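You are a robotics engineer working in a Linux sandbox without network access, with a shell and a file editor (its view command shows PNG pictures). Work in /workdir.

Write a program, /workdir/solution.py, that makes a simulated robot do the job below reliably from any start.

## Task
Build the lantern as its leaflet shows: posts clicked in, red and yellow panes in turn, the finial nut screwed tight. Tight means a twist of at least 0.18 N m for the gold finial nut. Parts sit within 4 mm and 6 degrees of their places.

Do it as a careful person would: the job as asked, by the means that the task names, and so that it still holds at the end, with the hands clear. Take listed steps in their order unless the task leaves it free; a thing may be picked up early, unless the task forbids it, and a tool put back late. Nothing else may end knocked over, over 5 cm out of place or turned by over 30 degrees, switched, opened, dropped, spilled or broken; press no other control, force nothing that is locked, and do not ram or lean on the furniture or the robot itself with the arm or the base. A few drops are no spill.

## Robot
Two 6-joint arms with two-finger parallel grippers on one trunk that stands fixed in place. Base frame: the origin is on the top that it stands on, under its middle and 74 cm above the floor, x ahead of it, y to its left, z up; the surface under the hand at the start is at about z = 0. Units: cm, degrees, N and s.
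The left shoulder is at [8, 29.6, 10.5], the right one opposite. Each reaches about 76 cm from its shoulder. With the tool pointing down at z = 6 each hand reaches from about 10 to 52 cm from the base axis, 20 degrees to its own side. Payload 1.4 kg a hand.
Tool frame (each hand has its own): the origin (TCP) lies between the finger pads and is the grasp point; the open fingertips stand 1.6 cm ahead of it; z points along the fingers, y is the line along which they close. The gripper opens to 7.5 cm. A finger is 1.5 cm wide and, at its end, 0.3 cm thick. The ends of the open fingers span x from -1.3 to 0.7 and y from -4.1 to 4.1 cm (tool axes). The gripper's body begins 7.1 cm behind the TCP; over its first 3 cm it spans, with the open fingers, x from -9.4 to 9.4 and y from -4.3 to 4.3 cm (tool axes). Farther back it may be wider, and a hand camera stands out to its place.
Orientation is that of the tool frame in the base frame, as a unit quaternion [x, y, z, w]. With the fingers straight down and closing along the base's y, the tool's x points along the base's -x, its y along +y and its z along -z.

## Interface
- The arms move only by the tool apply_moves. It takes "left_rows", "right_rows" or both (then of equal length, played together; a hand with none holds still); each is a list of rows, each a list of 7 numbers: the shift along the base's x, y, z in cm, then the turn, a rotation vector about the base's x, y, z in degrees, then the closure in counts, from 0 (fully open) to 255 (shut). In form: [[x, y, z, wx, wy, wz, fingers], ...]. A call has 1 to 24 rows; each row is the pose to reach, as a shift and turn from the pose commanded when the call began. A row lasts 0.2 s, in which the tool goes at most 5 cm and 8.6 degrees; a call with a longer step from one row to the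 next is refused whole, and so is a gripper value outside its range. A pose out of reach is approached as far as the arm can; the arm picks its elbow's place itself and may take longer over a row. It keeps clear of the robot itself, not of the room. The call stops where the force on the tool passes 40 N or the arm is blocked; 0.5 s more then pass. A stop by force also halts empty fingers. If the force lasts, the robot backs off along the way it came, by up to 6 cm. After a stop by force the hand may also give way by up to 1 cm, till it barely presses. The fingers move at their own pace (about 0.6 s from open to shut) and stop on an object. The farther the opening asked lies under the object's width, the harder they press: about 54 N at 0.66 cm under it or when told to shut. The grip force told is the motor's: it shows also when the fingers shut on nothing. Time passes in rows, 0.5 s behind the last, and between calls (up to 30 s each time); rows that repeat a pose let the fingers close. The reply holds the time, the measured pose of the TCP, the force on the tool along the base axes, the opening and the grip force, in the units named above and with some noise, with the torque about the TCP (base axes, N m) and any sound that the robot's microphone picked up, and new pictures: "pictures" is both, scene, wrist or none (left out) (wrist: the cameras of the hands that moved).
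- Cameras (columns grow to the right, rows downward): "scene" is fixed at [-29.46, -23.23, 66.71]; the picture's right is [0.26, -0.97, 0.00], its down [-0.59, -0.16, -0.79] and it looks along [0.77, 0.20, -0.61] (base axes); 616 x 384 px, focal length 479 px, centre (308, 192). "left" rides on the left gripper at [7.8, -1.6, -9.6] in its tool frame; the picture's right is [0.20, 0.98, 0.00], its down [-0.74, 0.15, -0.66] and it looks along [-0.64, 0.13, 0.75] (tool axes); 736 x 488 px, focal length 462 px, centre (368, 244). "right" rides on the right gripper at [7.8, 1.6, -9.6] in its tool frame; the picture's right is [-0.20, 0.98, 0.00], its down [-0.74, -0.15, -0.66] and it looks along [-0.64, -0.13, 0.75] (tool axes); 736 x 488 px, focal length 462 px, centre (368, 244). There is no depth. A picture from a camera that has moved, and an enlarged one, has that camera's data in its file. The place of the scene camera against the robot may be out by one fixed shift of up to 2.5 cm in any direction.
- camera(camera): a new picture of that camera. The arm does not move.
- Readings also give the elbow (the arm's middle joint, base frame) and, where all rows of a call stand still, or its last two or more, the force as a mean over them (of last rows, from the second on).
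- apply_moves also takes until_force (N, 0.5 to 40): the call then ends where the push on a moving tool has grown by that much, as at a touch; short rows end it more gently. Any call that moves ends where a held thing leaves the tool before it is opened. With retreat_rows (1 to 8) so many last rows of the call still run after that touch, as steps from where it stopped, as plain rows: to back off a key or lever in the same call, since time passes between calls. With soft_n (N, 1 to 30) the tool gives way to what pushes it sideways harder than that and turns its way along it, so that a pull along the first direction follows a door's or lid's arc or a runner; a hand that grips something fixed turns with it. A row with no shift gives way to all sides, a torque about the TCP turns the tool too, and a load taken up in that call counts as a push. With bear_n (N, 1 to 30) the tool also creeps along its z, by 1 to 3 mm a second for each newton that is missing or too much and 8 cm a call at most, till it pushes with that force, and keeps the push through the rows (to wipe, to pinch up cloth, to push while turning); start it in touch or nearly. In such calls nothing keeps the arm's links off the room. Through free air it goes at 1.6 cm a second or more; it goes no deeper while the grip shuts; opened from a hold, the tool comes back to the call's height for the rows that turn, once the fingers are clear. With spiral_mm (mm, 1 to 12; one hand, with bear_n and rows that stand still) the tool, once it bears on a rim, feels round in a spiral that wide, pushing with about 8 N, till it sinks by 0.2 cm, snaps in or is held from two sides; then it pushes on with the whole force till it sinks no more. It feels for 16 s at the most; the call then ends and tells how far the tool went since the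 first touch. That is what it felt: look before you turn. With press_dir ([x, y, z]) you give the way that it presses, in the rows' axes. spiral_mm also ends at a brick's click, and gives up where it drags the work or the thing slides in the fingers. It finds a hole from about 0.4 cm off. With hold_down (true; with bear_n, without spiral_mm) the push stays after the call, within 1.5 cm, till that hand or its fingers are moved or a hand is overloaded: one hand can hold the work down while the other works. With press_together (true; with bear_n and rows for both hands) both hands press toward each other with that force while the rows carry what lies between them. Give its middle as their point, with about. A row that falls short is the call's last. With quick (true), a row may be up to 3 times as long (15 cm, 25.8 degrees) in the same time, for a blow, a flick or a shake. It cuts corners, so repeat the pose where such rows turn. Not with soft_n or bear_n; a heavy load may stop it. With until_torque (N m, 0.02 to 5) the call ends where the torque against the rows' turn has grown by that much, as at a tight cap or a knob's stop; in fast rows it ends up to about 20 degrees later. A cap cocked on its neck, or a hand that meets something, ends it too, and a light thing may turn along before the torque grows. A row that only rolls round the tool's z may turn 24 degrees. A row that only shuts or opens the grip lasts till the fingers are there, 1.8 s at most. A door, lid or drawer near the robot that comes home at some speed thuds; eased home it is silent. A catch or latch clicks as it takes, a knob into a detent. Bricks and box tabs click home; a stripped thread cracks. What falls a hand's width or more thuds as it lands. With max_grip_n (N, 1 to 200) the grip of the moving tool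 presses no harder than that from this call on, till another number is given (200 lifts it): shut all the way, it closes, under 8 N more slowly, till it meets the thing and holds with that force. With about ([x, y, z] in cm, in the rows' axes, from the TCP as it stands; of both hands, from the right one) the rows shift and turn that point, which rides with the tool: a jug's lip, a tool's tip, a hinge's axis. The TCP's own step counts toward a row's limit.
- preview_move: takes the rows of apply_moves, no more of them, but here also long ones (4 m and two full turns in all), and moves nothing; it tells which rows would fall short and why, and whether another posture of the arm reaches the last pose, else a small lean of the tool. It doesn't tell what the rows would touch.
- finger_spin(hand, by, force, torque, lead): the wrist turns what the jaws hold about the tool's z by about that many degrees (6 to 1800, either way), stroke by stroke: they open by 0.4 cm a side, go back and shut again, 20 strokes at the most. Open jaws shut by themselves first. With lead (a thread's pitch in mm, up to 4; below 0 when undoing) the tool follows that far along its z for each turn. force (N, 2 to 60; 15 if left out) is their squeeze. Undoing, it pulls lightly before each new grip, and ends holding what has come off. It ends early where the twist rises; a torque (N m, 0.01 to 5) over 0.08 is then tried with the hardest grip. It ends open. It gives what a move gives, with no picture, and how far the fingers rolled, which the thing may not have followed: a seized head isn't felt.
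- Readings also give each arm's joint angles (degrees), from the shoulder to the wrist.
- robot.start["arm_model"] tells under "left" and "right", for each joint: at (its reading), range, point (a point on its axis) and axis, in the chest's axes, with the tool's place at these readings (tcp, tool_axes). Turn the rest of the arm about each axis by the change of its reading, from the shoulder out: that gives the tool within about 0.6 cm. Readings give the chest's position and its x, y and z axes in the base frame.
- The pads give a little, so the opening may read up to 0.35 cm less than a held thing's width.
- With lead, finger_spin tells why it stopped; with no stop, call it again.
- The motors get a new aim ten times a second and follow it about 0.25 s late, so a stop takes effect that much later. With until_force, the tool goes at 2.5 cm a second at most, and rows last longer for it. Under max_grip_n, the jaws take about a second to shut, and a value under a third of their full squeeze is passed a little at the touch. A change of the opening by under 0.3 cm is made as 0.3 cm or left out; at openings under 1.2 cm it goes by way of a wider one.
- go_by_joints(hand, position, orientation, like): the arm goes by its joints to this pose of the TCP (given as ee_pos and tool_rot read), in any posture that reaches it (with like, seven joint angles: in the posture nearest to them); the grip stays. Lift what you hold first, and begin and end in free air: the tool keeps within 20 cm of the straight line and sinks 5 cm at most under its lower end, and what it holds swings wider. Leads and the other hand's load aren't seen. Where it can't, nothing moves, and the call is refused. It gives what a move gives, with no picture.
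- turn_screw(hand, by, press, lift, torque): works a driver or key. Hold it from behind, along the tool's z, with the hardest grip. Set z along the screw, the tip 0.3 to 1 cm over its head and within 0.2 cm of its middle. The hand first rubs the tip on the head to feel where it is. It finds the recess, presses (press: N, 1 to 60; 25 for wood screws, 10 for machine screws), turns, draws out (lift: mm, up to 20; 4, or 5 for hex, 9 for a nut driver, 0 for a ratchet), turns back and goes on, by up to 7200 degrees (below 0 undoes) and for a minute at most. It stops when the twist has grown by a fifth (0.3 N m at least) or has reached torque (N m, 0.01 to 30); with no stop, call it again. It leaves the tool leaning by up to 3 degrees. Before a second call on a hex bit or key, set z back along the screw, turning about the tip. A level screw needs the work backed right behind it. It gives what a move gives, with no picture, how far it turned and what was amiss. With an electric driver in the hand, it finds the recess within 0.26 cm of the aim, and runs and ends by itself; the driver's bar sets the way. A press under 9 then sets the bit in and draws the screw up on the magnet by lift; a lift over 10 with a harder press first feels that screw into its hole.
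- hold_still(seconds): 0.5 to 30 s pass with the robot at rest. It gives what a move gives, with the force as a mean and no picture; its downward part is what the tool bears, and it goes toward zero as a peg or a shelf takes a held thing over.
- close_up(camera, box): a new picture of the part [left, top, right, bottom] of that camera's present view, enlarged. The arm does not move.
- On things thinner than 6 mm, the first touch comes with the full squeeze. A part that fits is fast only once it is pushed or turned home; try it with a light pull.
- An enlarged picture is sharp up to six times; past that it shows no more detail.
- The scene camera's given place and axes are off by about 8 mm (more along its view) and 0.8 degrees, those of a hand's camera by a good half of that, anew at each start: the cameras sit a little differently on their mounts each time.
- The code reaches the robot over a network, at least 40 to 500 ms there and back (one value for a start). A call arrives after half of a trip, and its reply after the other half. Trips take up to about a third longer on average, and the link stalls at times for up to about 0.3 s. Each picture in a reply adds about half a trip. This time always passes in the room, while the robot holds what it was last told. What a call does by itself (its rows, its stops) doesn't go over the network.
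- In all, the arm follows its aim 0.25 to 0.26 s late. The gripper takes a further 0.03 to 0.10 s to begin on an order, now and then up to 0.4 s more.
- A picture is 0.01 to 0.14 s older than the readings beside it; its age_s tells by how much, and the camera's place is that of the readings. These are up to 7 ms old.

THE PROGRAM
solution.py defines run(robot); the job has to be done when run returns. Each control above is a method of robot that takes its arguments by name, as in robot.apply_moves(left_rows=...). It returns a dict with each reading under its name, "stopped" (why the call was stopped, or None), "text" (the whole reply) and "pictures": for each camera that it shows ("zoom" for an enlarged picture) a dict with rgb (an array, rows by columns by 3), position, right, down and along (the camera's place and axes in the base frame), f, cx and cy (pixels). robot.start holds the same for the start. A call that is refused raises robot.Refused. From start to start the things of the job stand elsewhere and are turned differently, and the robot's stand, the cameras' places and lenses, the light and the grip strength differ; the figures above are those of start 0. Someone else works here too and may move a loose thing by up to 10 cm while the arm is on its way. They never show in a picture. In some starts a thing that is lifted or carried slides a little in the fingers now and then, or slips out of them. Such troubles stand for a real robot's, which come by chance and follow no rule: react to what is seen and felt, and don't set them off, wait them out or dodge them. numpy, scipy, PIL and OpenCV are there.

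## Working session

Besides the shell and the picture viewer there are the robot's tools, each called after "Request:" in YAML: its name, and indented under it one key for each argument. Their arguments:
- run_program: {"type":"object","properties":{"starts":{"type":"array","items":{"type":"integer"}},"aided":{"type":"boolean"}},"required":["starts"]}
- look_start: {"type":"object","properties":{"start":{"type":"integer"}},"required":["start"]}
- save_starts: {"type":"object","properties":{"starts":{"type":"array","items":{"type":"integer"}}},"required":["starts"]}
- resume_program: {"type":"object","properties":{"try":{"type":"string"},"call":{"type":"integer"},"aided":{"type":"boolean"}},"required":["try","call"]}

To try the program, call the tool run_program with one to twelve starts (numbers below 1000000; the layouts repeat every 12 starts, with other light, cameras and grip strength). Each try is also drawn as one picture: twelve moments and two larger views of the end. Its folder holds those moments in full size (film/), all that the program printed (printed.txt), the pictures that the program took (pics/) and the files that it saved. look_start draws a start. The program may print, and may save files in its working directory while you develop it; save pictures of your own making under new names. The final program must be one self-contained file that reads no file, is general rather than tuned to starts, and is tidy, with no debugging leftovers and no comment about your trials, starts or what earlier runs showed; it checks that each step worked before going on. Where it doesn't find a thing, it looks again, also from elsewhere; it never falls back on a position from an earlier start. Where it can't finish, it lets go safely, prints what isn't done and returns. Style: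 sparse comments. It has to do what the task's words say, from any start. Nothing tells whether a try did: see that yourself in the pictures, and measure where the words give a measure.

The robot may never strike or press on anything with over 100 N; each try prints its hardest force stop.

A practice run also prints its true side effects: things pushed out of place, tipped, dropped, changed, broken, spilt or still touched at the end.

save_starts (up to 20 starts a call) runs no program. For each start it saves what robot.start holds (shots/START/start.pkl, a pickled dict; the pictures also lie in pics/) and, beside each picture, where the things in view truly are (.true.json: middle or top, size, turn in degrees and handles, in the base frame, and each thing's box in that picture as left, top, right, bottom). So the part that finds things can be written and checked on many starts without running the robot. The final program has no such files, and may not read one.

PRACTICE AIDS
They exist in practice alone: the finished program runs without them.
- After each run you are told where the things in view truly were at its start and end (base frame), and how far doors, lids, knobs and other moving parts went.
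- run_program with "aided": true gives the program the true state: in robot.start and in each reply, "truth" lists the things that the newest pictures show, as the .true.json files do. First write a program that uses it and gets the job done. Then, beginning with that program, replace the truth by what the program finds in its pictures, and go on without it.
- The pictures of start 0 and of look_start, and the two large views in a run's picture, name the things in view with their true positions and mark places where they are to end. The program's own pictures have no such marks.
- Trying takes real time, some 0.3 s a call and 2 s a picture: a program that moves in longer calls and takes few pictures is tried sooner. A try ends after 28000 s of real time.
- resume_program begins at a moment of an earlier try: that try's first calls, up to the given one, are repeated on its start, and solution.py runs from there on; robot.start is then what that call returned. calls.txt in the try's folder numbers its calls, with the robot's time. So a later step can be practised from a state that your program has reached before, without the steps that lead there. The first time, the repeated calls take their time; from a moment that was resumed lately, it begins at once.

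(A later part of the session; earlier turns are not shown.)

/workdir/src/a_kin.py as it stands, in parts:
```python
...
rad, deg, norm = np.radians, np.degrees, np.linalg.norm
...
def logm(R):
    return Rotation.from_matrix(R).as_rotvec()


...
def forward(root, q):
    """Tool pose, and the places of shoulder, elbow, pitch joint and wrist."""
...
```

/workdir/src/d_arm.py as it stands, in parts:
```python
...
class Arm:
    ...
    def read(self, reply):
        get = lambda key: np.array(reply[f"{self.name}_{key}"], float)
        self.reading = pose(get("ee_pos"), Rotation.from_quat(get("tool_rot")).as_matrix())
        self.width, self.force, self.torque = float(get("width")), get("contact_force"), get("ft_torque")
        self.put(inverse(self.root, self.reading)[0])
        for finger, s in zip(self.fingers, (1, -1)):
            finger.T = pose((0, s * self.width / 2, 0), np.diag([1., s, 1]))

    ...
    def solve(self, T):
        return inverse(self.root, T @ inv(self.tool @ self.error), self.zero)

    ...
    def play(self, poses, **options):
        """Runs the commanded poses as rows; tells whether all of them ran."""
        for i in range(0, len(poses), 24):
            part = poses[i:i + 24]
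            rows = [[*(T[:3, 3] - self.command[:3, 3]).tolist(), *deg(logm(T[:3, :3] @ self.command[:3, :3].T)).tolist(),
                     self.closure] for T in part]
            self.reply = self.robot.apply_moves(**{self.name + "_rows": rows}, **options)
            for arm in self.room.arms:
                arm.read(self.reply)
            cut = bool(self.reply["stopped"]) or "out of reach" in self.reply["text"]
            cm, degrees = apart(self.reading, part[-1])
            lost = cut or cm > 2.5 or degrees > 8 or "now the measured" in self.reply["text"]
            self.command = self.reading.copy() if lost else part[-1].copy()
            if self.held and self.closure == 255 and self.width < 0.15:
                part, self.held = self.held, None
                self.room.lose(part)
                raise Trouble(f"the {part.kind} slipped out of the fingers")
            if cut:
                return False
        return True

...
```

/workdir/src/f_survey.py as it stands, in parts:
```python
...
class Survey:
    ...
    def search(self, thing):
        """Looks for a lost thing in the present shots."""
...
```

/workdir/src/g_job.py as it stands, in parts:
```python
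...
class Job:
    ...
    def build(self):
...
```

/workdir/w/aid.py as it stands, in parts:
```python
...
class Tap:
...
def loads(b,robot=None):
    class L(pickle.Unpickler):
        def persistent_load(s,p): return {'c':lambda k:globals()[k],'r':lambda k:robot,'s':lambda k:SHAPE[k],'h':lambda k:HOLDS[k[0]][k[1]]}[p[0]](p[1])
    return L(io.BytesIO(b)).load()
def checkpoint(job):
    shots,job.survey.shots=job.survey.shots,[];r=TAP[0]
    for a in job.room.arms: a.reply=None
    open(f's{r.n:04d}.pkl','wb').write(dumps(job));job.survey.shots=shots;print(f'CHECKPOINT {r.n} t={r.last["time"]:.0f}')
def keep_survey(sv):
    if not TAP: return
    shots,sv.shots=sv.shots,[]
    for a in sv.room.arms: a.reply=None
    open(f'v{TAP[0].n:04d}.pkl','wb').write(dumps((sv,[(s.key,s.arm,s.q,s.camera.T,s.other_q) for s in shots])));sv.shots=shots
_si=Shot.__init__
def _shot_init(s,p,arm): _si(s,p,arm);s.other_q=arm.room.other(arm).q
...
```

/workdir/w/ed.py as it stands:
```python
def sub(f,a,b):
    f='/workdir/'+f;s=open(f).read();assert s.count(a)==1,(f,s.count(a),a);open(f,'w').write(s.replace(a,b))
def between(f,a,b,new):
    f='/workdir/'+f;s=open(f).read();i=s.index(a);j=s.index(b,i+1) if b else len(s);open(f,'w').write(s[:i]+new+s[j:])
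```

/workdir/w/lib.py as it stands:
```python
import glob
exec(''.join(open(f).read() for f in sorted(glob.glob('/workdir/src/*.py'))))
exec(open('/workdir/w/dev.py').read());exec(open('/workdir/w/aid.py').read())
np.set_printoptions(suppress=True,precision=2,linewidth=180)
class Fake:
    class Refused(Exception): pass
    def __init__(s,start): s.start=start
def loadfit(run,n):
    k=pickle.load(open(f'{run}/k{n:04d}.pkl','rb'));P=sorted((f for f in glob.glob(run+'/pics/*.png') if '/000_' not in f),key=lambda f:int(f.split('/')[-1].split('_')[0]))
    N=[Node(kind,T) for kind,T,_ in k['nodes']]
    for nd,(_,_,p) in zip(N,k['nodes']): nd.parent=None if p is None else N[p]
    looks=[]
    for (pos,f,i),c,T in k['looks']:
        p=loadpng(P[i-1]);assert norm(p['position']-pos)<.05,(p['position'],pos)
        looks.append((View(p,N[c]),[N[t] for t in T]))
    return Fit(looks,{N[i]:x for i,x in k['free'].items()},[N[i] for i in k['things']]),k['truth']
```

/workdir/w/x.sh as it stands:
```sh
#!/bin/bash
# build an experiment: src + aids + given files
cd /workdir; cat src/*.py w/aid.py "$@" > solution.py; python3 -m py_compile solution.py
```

```bash
cd /workdir; grep -v "fix \|glance\|  watch\|sighting\|scan\|  miss\|closed\|lower\|press" runs/017_start16/printed.txt | cut -c1-190 | head -90
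```

```text
mount left [  0.85 207.9 ]
mount right [  0.71 205.44]
  sweep 861 [0.11 0.27 0.46]
calib 0.76 [-0.28 -0.07]
CHECKPOINT 49 t=123
RING  [ 23.5 -10.7   2.6] 2.3 right lean 45.0 45.0
  confirm ring [  0.99 121.59] 0.14 0.1 ([0.1, -0.1, 0.0], [23.5, -10.5, 4.8], 163.0, 0)
CHECKPOINT 75 t=165
POST  [29.5 -6.7  1.4] 12.8 left lean 15.0 15.0
  confirm post [  0.94 112.54] 0.08 0.2 ([0.1, -0.2, 0.1], [29.4, -6.5, 5.9], -126.0, 0)
CHECKPOINT 111 t=218
POST  [23.  -3.5  1.4] 13.1 left lean 10.0 10.0
Setback: the right arm was stopped on its way
  sweep 1411 [0.13 0.25 1.  ]
  review base 0.94 [0.3 0.2]
  review pane rack 0.96 [0.2 0.1]
  review post rack 0.95 [0.1 0.1]
  review roof 0.94 [0.1 0.1]
  review nut 0.91 [0.1 0.2]
  confirm post [  0.85 107.82] 0.09 0.9 ([0.0, -0.3, 0.1], [22.9, -3.4, 5.9], -159.0, 0)
CHECKPOINT 172 t=342
POST  [16.9 -7.7  1.4] 13.2 left lean 10.0 10.0
  confirm post [  0.83 110.39] 0.08 0.6 ([0.0, -0.3, 0.1], [16.9, -7.4, 5.9], -150.0, 0)
CHECKPOINT 203 t=386
POST  [ 17.4 -14.9   1.4] 12.4 left lean 20.0 20.0
  confirm post [ 0.9  69.11] 0.28 0.2 ([-0.1, -0.2, 0.3], [17.4, -14.6, 5.9], -102.0, 0)
CHECKPOINT 237 t=430
POST  [ 23.8 -18.1   1.4] 11.0 right lean 35.0 35.0
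Setback: the post did not click
  sweep 875 [0.1  0.25 0.42]
  review base 0.88 [0.3 0.7]
  review pane rack 0.92 [0.2 0.3]
  review post rack 0.93 [0.4 0.1]
  review roof 0.87 [0.  0.1]
  review nut 0.89 [0.1 0.3]
Setback: the post is not seen well in the fingers
  sweep 892 [0.14 0.27 0.38]
  review base 0.91 [0.1 0.1]
  review pane rack 0.93 [0.1 0.2]
  review post rack 0.95 [0.1 0.2]
  review roof 0.88 [0.  0.1]
  review nut 0.89 [0.  0.4]
Setback: the base is not seen where it was
CHECKPOINT 359 t=672
POST  [ 29.9 -14.3   1.3] 11.7 left lean 30.0 30.0
Setback: the post does not go in
  sweep 1422 [0.12 0.23 0.92]
  review base 0.89 [0.8 0.1]
  review pane rack 0.96 [0.1 0.1]
  review post rack 0.91 [0.1 0.2]
  review roof 0.92 [0.  0.2]
  review nut 0.75 [0.1 0.1]
  confirm post [  0.92 117.85] 0.04 0.3 ([0.0, -0.3, -0.1], [29.2, -14.9, 5.9], 177.0, 0)
CHECKPOINT 465 t=838
RED  [26.  -6.3  1. ] 11.0 right lean 10.0 10.0
  confirm red [  0.98 110.45] 0.09 0.1 ([0.1, -0.2, -0.0], [25.9, -6.1, 5.7], -28.0, 0)
CHECKPOINT 501 t=890
RED  [ 16.6 -11.9   1.1] 11.6 right lean 20.0 20.0
  confirm red [ 0.85 58.45] 0.26 3.1 ([0.0, -0.2, 0.0], [16.4, -11.7, 5.7], 92.0, 4)
CHECKPOINT 532 t=939
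RED  [ 26.1 -17.1   1.1] 10.2 right lean 15.0 15.0
  confirm red [ 0.98 81.76] 0.11 0.3 ([-0.0, -0.3, -0.0], [26.1, -16.8, 5.7], 31.0, 0)
CHECKPOINT 587 t=1010
YELLOW  [19.7 -6.4  1. ] 11.5 right lean 15.0 15.0
  confirm yellow [ 0.96 85.55] 0.07 0.6 ([0.0, -0.2, -0.0], [19.7, -6.2, 5.7], 32.0, 0)
CHECKPOINT 616 t=1052
YELLOW  [ 19.9 -17.3   1.1] 8.1 right lean 30.0 30.0
  confirm yellow [ 0.91 53.64] 0.16 0.3 ([-0.0, -0.1, -0.2], [20.0, -17.0, 5.7], -28.0, 0)
CHECKPOINT 645 t=1095
YELLOW  [ 29.2 -11.6   1. ] 5.7 right lean 45.0 45.0
  confirm yellow [ 0.96 68.27] 0.17 3.8 ([0.0, -0.3, -0.1], [29.4, -11.4, 5.7], 92.0, 4)
CHECKPOINT 680 t=1146
ROOF  [ 23.  -11.7  10. ] 12.4 right lean 20.0 20.0
  confirm roof [  0.88 329.7 ] 0.03 0.1 ([0.1, -0.1, 0.1], [22.9, -11.6, 11.7], -87.0, 0)
CHECKPOINT 709 t=1188
NUT DETOUR [ 44. -12.   0.] 7.8 right lean 41.0 34.0
NUT  [ 23.  -11.7  14. ] 9.7 right lean 20.0 20.0
CHECKPOINT 748 t=1259
  PEEK down [('base', [22.9, -11.5, 7.2], 92.0, 0), ('roof', [22.9, -11.7, 11.7], -87.0, 0), (' nut', [22.9, -11.5, 16.1], -97.0, 0)]
range -80.0 85.0 z 14.155302171405527
  [756] turn 0 z 14.13 a 1 right lag [-0.3  0.2  1.8] F [-0.6 -3.   8. ] tq [-0.01  0.04  0.06] w 2.69 []
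  PEEK 0 [('base', [22.9, -11.5, 7.2], 92.0, 0), ('roof', [22.9, -11.7, 11.7], -87.0, 0), (' nut', [22.9, -11.5, 16.1], -154.0, 0)]
  [762] turn 1 z 14.10 a 1 right lag [-0.8  0.4  1.5] F [-0.2 -1.9  3.3] tq [ 0.07 -0.08  0.07] w 2.54 []
  [767] turn 2 z 14.12 a 1 right lag [ 0.4 -0.3  1.7] F [-1.  -2.6  4.6] tq [-0.21  0.02  0.09] w 2.65 []
  [772] turn 3 z 14.05 a 1 right lag [-0.7 -0.1  1. ] F [0.8 2.3 8.3] tq [-0.37  0.07  0.03] w 2.65 []
  PEEK 3 [('base', [22.9, -11.5, 7.2], 92.0, 0), ('roof', [22.9, -11.7, 11.7], -87.0, 0), (' nut', [22.9, -11.5, 15.9], -141.0, 0)]
  [778] turn 4 z 14.12 a 1 right lag [ 0.3 -0.5  1.7] F [-1.9 -2.3  6.4] tq [-0.01 -0.2   0.13] w 2.54 []
  [783] turn 5 z 14.11 a 1 right lag [-0.6  0.3  1.6] F [-0.3 -1.4  4. ] tq [-0.3   0.24  0.07] w 2.65 []
  [788] turn 6 z 14.06 a 1 right lag [-1.   0.2  1.1] F [-0.9 -2.1  3.6] tq [-0.18  0.05  0.09] w 2.65 []
  PEEK 6 [('base', [22.9, -11.6, 7.2], 92.0, 0), ('roof', [22.9, -11.7, 11.7], -87.0, 0), (' nut', [22.9, -11.6, 15.8], -140.0, 0)]
```

View /workdir/runs/017_start16/film.png

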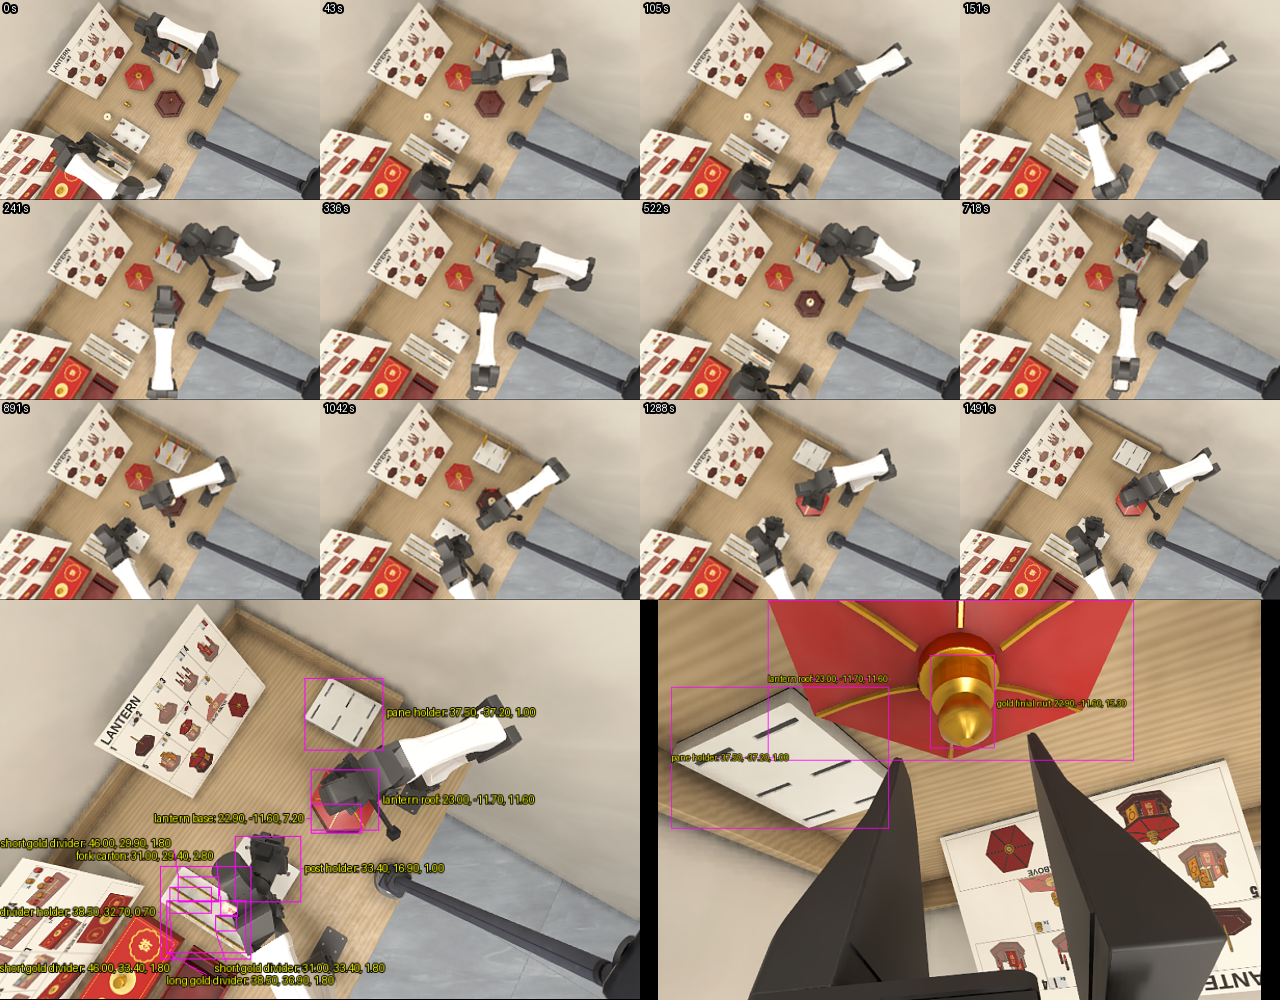

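```bash
cd /workdir && P=runs/017_start16/printed.txt; sed -n '/CHECKPOINT 111/,/Setback/p' $P | cut -c1-220; grep -n "^1[12][0-9]\b\|^ *1[12][0-9]" runs/017_start16/calls.txt | sed -n '8,20p' | cut -c1-250; sed -n '/CHECKPOINT 237/,/CHECKPOINT 359/p' $P | grep -v "review\|sweep" | cut -c1-200
```

```text
CHECKPOINT 111 t=218
POST  [23.  -3.5  1.4] 13.1 left lean 10.0 10.0
  [115] fix post rack: 0.96:72 all 0.97:286 palm(3.5,1.2) post rack(0.3,0.1)
  [118] fix post rack: 0.96:88 all 0.96:325 palm(0.3,0.1) post rack(0.1,0.0)
  [121] closed left lag [-0.7 -0.4  0.3] F [ 3.1 -1.5  0.7] tq [0.   0.04 0.  ] w 1.25 []
  [124] glance base: 0.96:189/0.90:59 all 0.95:338 palm(1.0,0.3) post(1.9,1.9) base(0.1,0.0)
  watch 34 [(1.0, 2.2, array([ 0.63,  0.63, -0.45]), 0.67)]
Setback: the right arm was stopped on its way
117:117 231.8 s apply_moves
118:118 232.1 s camera
119:119 233.5 s apply_moves
120:120 234.4 s apply_moves
121:121 235.7 s apply_moves
122:122 237.4 s apply_moves
123:123 241.1 s apply_moves
124:124 241.4 s camera
125:125 243.1 s apply_moves
126:126 248.5 s apply_moves
127:127 252.6 s apply_moves
128:128 256.0 s apply_moves
129:129 260.2 s apply_moves
CHECKPOINT 237 t=430
POST  [ 23.8 -18.1   1.4] 11.0 right lean 35.0 35.0
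  [243] fix post rack: 1.00:40 all 0.94:183 palm(3.5,0.5) post rack(0.2,0.1)
  [245] fix post rack: 1.00:55 all 0.94:227 palm(0.8,0.1) post rack(0.4,0.0)
  [247] closed right lag [1.3 1.9 1.1] F [0.4 0.5 1.7] tq [-0.06  0.02 -0.02] w 1.25 []
  [250] glance base: 1.00:8/0.92:88 all 0.94:116 palm(2.6,0.2) post(1.7,0.7) base(0.2,0.0)
  watch 390 [(1.0, 3.9, array([ 0.42, -0.75, -0.51]), 0.62)]
  [254] fix base: 0.92:198/0.77:56 all 0.92:449 | 0.94:140/0.92:42 all 0.93:378 palm(1.0,0.2) palm(2.1,0.3) post(1.1,0.8) base(0.2,0.0)
  [259] fix base: 0.92:217/0.90:75 all 0.92:497 | 0.94:136/0.88:41 all 0.92:376 palm(0.5,0.1) palm(0.3,0.1) post(0.8,0.3) base(0.2,0.0)
  miss [0.17 0.24] ([-0.0, -0.3, -0.0], [24.0, -17.8, 7.4], -59.0, 0) ([0.0, -0.2, -0.1], [23.4, -10.6, 7.2], 94.0, 0)
  [263] lower 0.4 at [-0.01 -0.05  0.52] right lag [0.3 1.5 0.4] F [-0.1 -0.1  2.2] tq [ 0.01  0.08 -0.01] w 1.25 []
  [264] lower 0.0 at [-0.03  0.04  0.09] right lag [-0.   1.9  1.3] F [0.9 0.3 6.3] tq [-0.15  0.08  0.  ] w 1.25 []
  [265] press right lag [1.3 3.9 3.8] F [-1.1 -2.6 14. ] tq [-0.28  0.15  0.  ] w 1.25 []
  [266] press right lag [1.4 6.4 5.9] F [-2.  -2.5 15.9] tq [-0.25  0.17 -0.02] w 1.25 []
  [267] press right lag [0.9 7.1 8.7] F [-3.7 -4.5 25.3] tq [-0.26  0.16  0.02] w 1.25 []
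  [268] press right lag [0.9 7.6 9.7] F [-6.5 -8.4 30.3] tq [-0.14  0.22  0.  ] w 1.25 []
  [269] press right lag [ 1.5  8.9 10.3] F [-6.3 -9.7 28.9] tq [-0.19  0.24  0.  ] w 1.25 []
  [270] press right lag [ 2.   9.7 11.8] F [-6.6 -8.3 31. ] tq [-0.17  0.27 -0.05] w 1.25 []
  [271] press right lag [ 2.4 11.1 12.4] F [-6.2 -9.1 28.5] tq [-0.26  0.24 -0.04] w 1.25 []
  [272] press right lag [ 2.7 12.4 13.1] F [-7.4 -7.1 31.5] tq [-0.23  0.29 -0.05] w 1.13 []
  [273] press right lag [ 2.8 13.7 13.6] F [ -4.9 -10.5  32.4] tq [-0.22  0.29 -0.03] w 1.13 []
  [274] press right lag [ 3.1 14.5 14. ] F [-4.9 -8.1 30.7] tq [-0.24  0.28 -0.02] w 1.13 []
Setback: the post did not click
  [302] glance base: 1.00:10/0.43:80 all 0.60:118 palm(2.6,0.0) post(1.9,1.0) base(0.0,0.0)
  watch 431 [(1.0, 3.9, array([ 0.37, -0.78, -0.51]), 0.58)]
  [306] fix base: 0.92:202/0.47:75 all 0.86:479 | 0.96:103/0.22:36 all 0.87:308 palm(2.2,0.3) palm(3.8,0.3) post(10.1,4.5) base(0.4,0.2)
Setback: the post is not seen well in the fingers
  [334] glance base: 1.00:14/0.57:88 all 0.66:112 palm(2.8,0.2) post(6.6,2.0) base(0.2,0.0)
  watch 434 [(1.0, 3.8, array([ 0.42, -0.73, -0.53]), 0.61)]
  [338] fix base: 0.93:189/0.53:89 all 0.85:459 | 0.93:141/0.35:29 all 0.88:370 palm(1.4,0.3) palm(4.0,0.4) post(5.9,1.7) base(0.4,0.1)
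  [342] fix base: 0.93:202/0.60:85 all 0.88:480 | 0.93:135/0.42:26 all 0.88:364 palm(0.3,0.1) palm(0.5,0.1) post(1.4,0.7) base(0.2,0.1)
  miss [0.19 0.66] ([-0.0, -0.2, -1.7], [23.9, -18.1, 9.3], -61.0, 2) ([0.0, -0.3, -0.1], [23.4, -10.7, 7.2], 94.0, 0)
  [346] lower 0.4 at [-0.1  -0.08  0.41] right lag [-0.8  1.4 -0.7] F [-0.4 -1.   1.9] tq [0.   0.01 0.02] w 1.09 []
  [347] lower 0.0 at [0.   0.01 0.11] right lag [-0.8  1.5  0.5] F [-0.3 -0.3  1.4] tq [-0.03  0.07  0.03] w 1.09 []
  [348] press right lag [-1.   0.8 -0.1] F [0.  0.  1.9] tq [ 0.    0.04 -0.01] w 1.09 []
  [349] press right lag [-1.4  2.  -0.2] F [ 0.8 -1.2  1.6] tq [0.02 0.07 0.05] w 1.09 []
  [350] press right lag [-1.8  1.8  0.2] F [ 2.3 -0.1  1.6] tq [0.02 0.05 0.06] w 1.09 []
  [351] press right lag [-1.4  1.7  0.4] F [-0.8 -0.1  2.7] tq [-0.03  0.09 -0.01] w 1.09 []
  [352] press right lag [-1.3  2.   2.5] F [-2.1 -1.8 11.6] tq [-0.35  0.21 -0.02] w 1.09 []
  [353] press right lag [-0.4  4.5  4.3] F [-1.6 -2.5 14.9] tq [-0.39  0.21 -0.05] w 1.09 []
  [354] press right lag [-0.2  6.8  6.8] F [-4.3 -5.7 19.4] tq [-0.19  0.16 -0.05] w 1.09 ['heard: snap']
  [359] fix base: 0.94:165 all 0.87:423 | 0.12:138 all 0.13:380 palm(8.6,0.4) palm(2.7,0.6) base(1.4,1.6)
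Setback: the base is not seen where it was
CHECKPOINT 359 t=672
```

```bash
cd /workdir && cat > w/t20.py <<'E'
exec(open('w/lib.py').read())
import re
txt=open('runs/017_start16/printed.txt').read()
def jac(arm,q):
    T=forward(arm.root,q)[0];J=[]
    for i in range(6):
        d=np.zeros(6);d[i]=1e-4;U=forward(arm.root,q+d)[0];J.append(np.r_[(U-T)[:3,3]/100,logm(U[:3,:3]@T[:3,:3].T)]/1e-4)
    return np.array(J).T
D=[]
for n in (75,111,172,203,237,359):
    seg=txt.split(f'CHECKPOINT {n} ')[1].split('CHECKPOINT')[0];nxt=int(txt.split(f'CHECKPOINT {n} ')[1].split('CHECKPOINT ')[1].split()[0])
    job=loads(open(f'runs/017_start16/s{nxt:04d}.pkl','rb').read());arm=job.plan.arm;q=arm.solve(job.plan.place)[0];J=jac(arm,q)
    rows=[]
    for l in seg.split('\n'):
        m=re.search(r'(lower 0.4|lower 0.0|press).*lag \[(.*?)\] F \[(.*?)\] tq \[(.*?)\]',l)
        if m: rows.append((m[1],*[np.array(m[i].split(),float) for i in (2,3,4)],'snap' in l))
    print(n,arm.name,deg(q).round())
    for tag,lag,F,tq,sn in rows:
        if tag=='lower 0.4': l0,W0=lag,np.r_[F,tq];continue
        W=np.r_[F,tq]-W0
        if W[2]>6 and W[2]<26: D.append((J,W,lag-l0))
        if W[2]>6 and W[2]<26: print('  ',W,(lag-l0),(J@(J.T@W/np.array([80,80,80,40,10,10])))[:3]*1000,sn)
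r=least_squares(lambda k:np.concatenate([(J@(J.T@W/np.exp(k)))[:3]*1000-l for J,W,l in D]+[(k-np.log([80,80,80,40,10,10]))*.3]),np.log([80,80,80,40,10,10]));print(np.exp(r.x),r.fun.std())
E
python3 w/t20.py; sed -n '/CHECKPOINT 359/,/Setback/p' runs/017_start16/printed.txt | grep -v "review\|sweep" | cut -c1-160 | head -40
```

```text
75 left [-57.  33.  68.  64.  -2.   7.]
   [-0.3  -0.8   7.7   0.02 -0.01  0.02] [-0.2  0.8  4.6] [ 1.73 -8.8  24.14] False
   [-1.2   0.7  12.3   0.07  0.02  0.02] [-0.2  0.8  7.9] [ 1.96 -8.76 36.12] False
   [-2.4   2.   17.5   0.08  0.05 -0.01] [-1.1  1.1 10.9] [  0.62 -10.82  50.28] False
   [-2.9   4.2  20.2   0.11  0.05 -0.01] [-0.3  0.1 13.2] [ 3.03 -6.64 56.34] True
111 left [-64.  23.  82.  65.  -4.  21.]
   [ 0.    2.9  11.2   0.02  0.08 -0.01] [-0.2  0.6  4.5] [ 6.42  0.09 24.  ] False
   [-1.2   2.9  16.2   0.17  0.12  0.01] [0.4 0.7 6.7] [ 3.34 -3.   34.16] True
172 left [-74.  26.  78.  65.  -0.   1.]
   [-1.    1.    6.3   0.02 -0.03  0.02] [0.7 0.7 5.1] [-1.88 -2.93 14.75] False
   [-0.5   1.5  12.9   0.2   0.08  0.07] [0.2 0.6 7.1] [ 1.07 -4.94 29.49] True
203 left [-76.  34.  67.  60.   7. -20.]
   [-0.3   5.7   8.5   0.16  0.06  0.01] [0.4 1.2 6.3] [ 6.11  5.54 22.39] False
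   [-3.6  13.    8.2   0.09  0.06 -0.01] [0.3 1.8 9.5] [-5.23 19.43 13.  ] False
   [-1.7   9.2  15.8   0.2   0.06  0.01] [-0.1  2.2 12. ] [ 4.5   5.09 43.84] True
237 right [ 19. -32. 139.  46.  32. -46.]
   [-1.   -2.5  11.8  -0.29  0.07  0.01] [1.  2.4 3.4] [10.61  5.46 20.22] False
   [-1.9  -2.4  13.7  -0.26  0.09 -0.01] [1.1 4.9 5.5] [ 9.48  9.1  23.88] False
   [-3.6  -4.4  23.1  -0.27  0.08  0.03] [0.6 5.6 8.3] [15.24 17.14 41.3 ] False
   [-1.7  -0.8   9.7  -0.35  0.2  -0.04] [-0.5  0.6  3.2] [ 4.14  6.96 15.52] False
   [-1.2  -1.5  13.   -0.39  0.2  -0.07] [0.4 3.1 5. ] [ 9.32  8.07 22.23] False
   [-3.9  -4.7  17.5  -0.19  0.15 -0.07] [0.6 5.4 7.5] [ 8.54 10.15 27.84] True
359 left [-54.  32.  78.  38. -36.  42.]
   [ 3.    0.3   6.8   0.15  0.03 -0.1 ] [-2.4 -0.7  4. ] [15.54 -5.91 31.59] False
   [ 1.    3.6   7.9  -0.15 -0.05  0.  ] [-3.3 -1.8  6.6] [10.35 -4.89 35.68] True
[11593.23   279.81   907.     285.67    20.68   209.26] 1.378300003235072
CHECKPOINT 359 t=672
POST  [ 29.9 -14.3   1.3] 11.7 left lean 30.0 30.0
  [364] fix post rack: 1.00:40 all 0.98:106 palm(4.6,0.5) post rack(0.3,0.2)
  [367] fix post rack: 1.00:65 all 0.98:165 palm(1.2,0.2) post rack(0.4,0.1)
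  [370] closed left lag [-1.   0.5 -0.1] F [-3.8  0.5  0.3] tq [-0.01 -0.07  0.02] w 1.25 []
  watch 13 [(1.0, 3.7, array([ 0.14,  0.84, -0.52]), 0.68)]
  [376] fix base: 0.21:23/0.76:79 all 0.52:146 | 0.98:119/0.91:46 all 0.96:268 palm(5.0,0.5) palm(11.3,0.7) post(1.4,0.1) base(1.4,1.4)
  [381] fix base: 0.19:56/0.79:89 all 0.50:240 | 0.99:102/0.86:30 all 0.96:206 palm(1.0,0.4) palm(0.6,0.3) post(2.5,0.4) base(0.2,0.5)
  miss [0.1  0.97] ([0.4, -0.0, 0.3], [29.3, -14.5, 7.1], -126.0, 1) ([0.4, 0.4, -0.1], [22.9, -11.5, 7.2], 91.0, 0)
  [383] lower 0.4 at [ 0.31 -0.38  1.32] left lag [ 2.7 -2.1  9.1] F [ 0.   0.2 11.8] tq [0.26 0.2  0.  ] w 1.25 []
  [387] fix base: 0.19:65/0.88:88 all 0.53:252 | 0.97:106/0.74:27 all 0.94:207 palm(0.7,0.4) palm(0.7,0.2) post(7.6,5.7) base(0.2,0.2)
  miss [0.05 5.83] ([0.4, -0.1, 0.2], [29.0, -14.2, 7.2], -126.0, 7) ([0.4, 0.4, -0.1], [22.9, -11.5, 7.2], 91.0, 0)
  [391] fix base: 0.18:77/0.88:84 all 0.52:242 | 0.96:103/0.81:29 all 0.94:200 palm(0.7,0.2) palm(0.7,0.2) post(1.9,1.7) base(0.1,0.2)
  miss [0.29 1.19] ([0.4, -0.1, 0.3], [29.4, -14.7, 7.1], -126.0, 1) ([0.5, 0.4, -0.1], [22.9, -11.5, 7.2], 91.0, 0)
  [395] lower 0.4 at [ 0.1  -0.19  1.4 ] left lag [ 1.2 -2.3  8. ] F [ 0.1 -1.5  9.6] tq [0.24 0.21 0.02] w 1.25 []
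  [398] fix base: 0.12:78/0.91:84 all 0.50:253 | 0.97:102/0.84:33 all 0.95:206 palm(1.4,0.3) palm(0.8,0.2) post(3.4,2.9) base(0.4,0.1)
  miss [0.08 2.73] ([0.5, 0.0, 0.2], [29.1, -14.4, 7.2], -126.0, 3) ([0.5, 0.5, -0.1], [22.9, -11.6, 7.2], 91.0, 0)
  [402] fix base: 0.13:105/0.92:85 all 0.47:290 | 0.97:101/0.87:39 all 0.95:208 palm(1.1,0.3) palm(0.3,0.1) post(0.9,0.8) base(0.2,0.1)
  miss [0.13 0.99] ([0.5, -0.1, 0.2], [29.2, -14.5, 7.1], -126.0, 1) ([0.5, 0.5, -0.1], [22.9, -11.6, 7.2], 91.0, 0)
  [405] lower 0.4 at [ 0.17 -0.27  1.3 ] left lag [ 1.5 -1.9  7.1] F [-0.4 -0.7  8.9] tq [0.27 0.17 0.  ] w 1.25 []
  [408] fix base: 0.13:106/0.91:87 all 0.47:288 | 0.97:103/0.82:31 all 0.94:206 palm(0.4,0.3) palm(0.3,0.1) post(5.9,4.1) base(0.1,0.0)
  miss [0.1  3.97] ([0.5, -0.1, 0.2], [29.1, -14.3, 7.3], -125.0, 4) ([0.5, 0.5, -0.1], [22.9, -11.6, 7.2], 91.0, 0)
  [412] fix base: 0.13:109/0.90:84 all 0.45:302 | 0.97:100/0.81:39 all 0.93:209 palm(1.0,0.3) palm(0.6,0.1) post(0.2,0.5) base(0.2,0.1)
  miss [0.13 0.66] ([0.5, -0.0, 0.2], [29.2, -14.5, 7.1], -126.0, 1) ([0.5, 0.5, -0.1], [22.9, -11.6, 7.2], 91.0, 0)
  [416] lower 0.4 at [ 0.24 -0.24  1.33] left lag [ 2.2 -1.7  7.3] F [0.  0.6 7.6] tq [ 0.24  0.15 -0.01] w 1.25 []
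Setback: the post does not go in
```

```bash
cd /workdir && cat > w/r.sh <<'E'
#!/bin/bash
# r.sh RUN N [driver]: build for resume from checkpoint N of RUN
cd /workdir; python3 - <<P > w/state.py
import base64,zlib
print('STATE=',repr(base64.b64encode(zlib.compress(open('runs/$1/s%04d.pkl'%$2,'rb').read())).decode()));print('STATE_N=$2')
P
w/x.sh w/state.py ${3:-w/x6.py}
E
chmod +x w/r.sh; cat > w/x6.py <<'E'
class Done(Exception): pass
def run(robot):
    robot=Tap(robot)
    if 'STATE' in globals():
        job=loads(zlib.decompress(base64.b64decode(STATE)),robot);robot.n=STATE_N
        fresh=globals().get('upgrade');fresh and fresh(job)
    else: job=Job(robot)
    try: job.build()
    except Done: pass
    except Exception: traceback.print_exc()
    print('cpu',round(time.process_time()),'calls',robot.n,'pics',robot.pics)
E
python3 - <<'E'
exec(open('/workdir/w/ed.py').read())
sub('w/aid.py','''print(f'CHECKPOINT {r.n} t={r.last["time"]:.0f}')''','''print(f'CHECKPOINT {r.n} t={r.last["time"]:.0f}')
    STOP[0]-=1
    if STOP[0]<0: raise Done()
STOP=[999]
def on_cut(a):
    print('  CUT',a.name,a.robot.n,'q',deg(a.q).round(),'tcp',a.hand.place,'cam',a.camera.place,'elbow',a.reply[a.name+'_elbow'],'F',a.force,[l[:200] for l in a.reply['text'].split('\\n') if not l.startswith(('left_','right_','chest','time','stops so'))])''')
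sub('src/d_arm.py','''            if cut:
                return False''','''            if cut:
                on_cut(self)  #D
                return False''')
E
cp w/x6.py w/x7.py; cat >> w/x7.py <<'E'
def upgrade(job):
    def no(*a): raise Done()
    job.survey.review=no;job.park0=job.park
    def park(*arms):
        if len(arms)==2: TAP[0].camera(camera='scene');TAP[0].camera(camera='right');raise Done()
        job.park0(*arms)
    job.park=park
E
w/r.sh 017_start16 111 w/x7.py
```

```text
(no output)
```

Request:
resume_program:
  try: "017_start16"
  call: 111
  aided: true

```text
start 16: the program ran to its end; ended at 220 s after 0 calls; force stops 0; side effects: none; picture: runs/018_start16/film.png
truly, at the start (base frame, cm): lantern base middle [23.4, -10.6, 7.2], turned 94.0 degrees; red lantern pane middle [29.9, -33.0, 5.1], turned -89.0 degrees; yellow lantern pane middle [30.0, -41.6, 5.1], turned -89.0 degrees; red lantern pane middle [37.5, -41.5, 5.1], turned -89.0 degrees; yellow lantern pane middle [37.4, -32.9, 5.1], turned -89.0 degrees; red lantern pane middle [44.9, -32.8, 5.1], turned -89.0 degrees; yellow lantern pane middle [45.0, -41.4, 5.1], turned -89.0 degrees; ring light middle [49.8, 14.5, 2.2], turned -154.0 degrees; lantern roof middle [47.8, -15.4, 1.9], turned -100.0 degrees; lantern post middle [26.4, 20.6, 5.3], turned -91.0 degrees; lantern post middle [26.3, 13.6, 5.3], turned -91.0 degrees; lantern post middle [33.4, 20.4, 5.3], turned -91.0 degrees; lantern post middle [33.3, 13.4, 5.3], turned -91.0 degrees; lantern post middle [40.4, 20.3, 5.3], turned -91.0 degrees; lantern post middle [40.3, 13.3, 5.3], turned -91.0 degrees; gold finial nut middle [44.3, 2.8, 1.3], turned 176.0 degrees
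truly, at the end (base frame, cm): lantern base middle [23.4, -10.6, 7.2], turned 94.0 degrees; red lantern pane middle [29.9, -33.0, 5.1], turned -89.0 degrees; yellow lantern pane middle [30.0, -41.6, 5.1], turned -89.0 degrees; red lantern pane middle [37.5, -41.5, 5.1], turned -89.0 degrees; yellow lantern pane middle [37.4, -32.9, 5.1], turned -89.0 degrees; red lantern pane middle [44.9, -32.8, 5.1], turned -89.0 degrees; yellow lantern pane middle [45.0, -41.4, 5.1], turned -89.0 degrees; ring light middle [23.5, -10.5, 4.8], turned 163.0 degrees; lantern roof middle [47.8, -15.4, 1.9], turned -100.0 degrees; lantern post middle [26.4, 20.6, 5.3], turned -91.0 degrees; lantern post middle [26.3, 13.6, 5.3], turned -91.0 degrees; lantern post middle [33.4, 20.4, 5.3], turned -91.0 degrees; lantern post middle [29.4, -6.5, 5.9], turned -126.0 degrees; lantern post middle [40.4, 20.3, 5.3], turned -91.0 degrees; lantern post middle [40.3, 13.3, 5.3], turned -91.0 degrees; gold finial nut middle [44.3, 2.8, 1.3], turned 176.0 degrees
Traceback (most recent call last):
  File "solution.py", line 1773, in run
    try: job.build()
         ~~~~~~~~~^^
  File "solution.py", line 1656, in build
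    checkpoint(self)  #D
    ~~~~~~~~~~^^^^^^
  File "solution.py", line 1747, in checkpoint
    open(f's{r.n:04d}.pkl','wb').write(dumps(job));job.survey.shots=shots;print(f'CHECKPOINT {r.n} t={r.last["time"]:.0f}')
                                       ~~~~~^^^^^
  File "solution.py", line 1739, in dumps
    b=io.BytesIO();Saver(b).dump(o);return b.getvalue()
                   ~~~~~~~~~~~~~^^^
AttributeError: Can't get local object 'upgrade.<locals>.no'
cpu 0 calls 111 pics 0
```

```bash
cd /workdir && ls && wc -l src/*.py w/*.py
```

```text
__pycache__
pics
runs
shots
solution.py
src
start0
w
   145 src/a_kin.py
    80 src/b_shapes.py
   296 src/c_vision.py
   346 src/d_arm.py
   115 src/e_find.py
   173 src/e_plan.py
   203 src/f_survey.py
   300 src/g_job.py
   105 w/aid.py
    77 w/base0.py
    76 w/cal.py
    28 w/dev.py
     8 w/dumpl.py
     4 w/ed.py
    54 w/exp_base.py
   248 w/f_job_old.py
    19 w/grid.py
    43 w/kin.py
     1 w/layout_table.py
    11 w/layouts.py
    16 w/lib.py
    12 w/mont.py
    16 w/prof.py
    12 w/rect.py
    21 w/rect2.py
     2 w/state.py
    20 w/t1.py
    15 w/t10.py
     8 w/t11.py
     9 w/t12.py
    11 w/t13.py
    11 w/t14.py
    10 w/t15.py
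    30 w/t16.py
     9 w/t17.py
    19 w/t18.py
    12 w/t19.py
    25 w/t2.py
    23 w/t20.py
    25 w/t3.py
    12 w/t4.py
    15 w/t5.py
    34 w/t6.py
    16 w/t7.py
    26 w/t8.py
     6 w/t9.py
    13 w/tab.py
    27 w/x1.py
    24 w/x2.py
    39 w/x3.py
     7 w/x4.py
    30 w/x5.py
    11 w/x6.py
    18 w/x7.py
  2916 total
```

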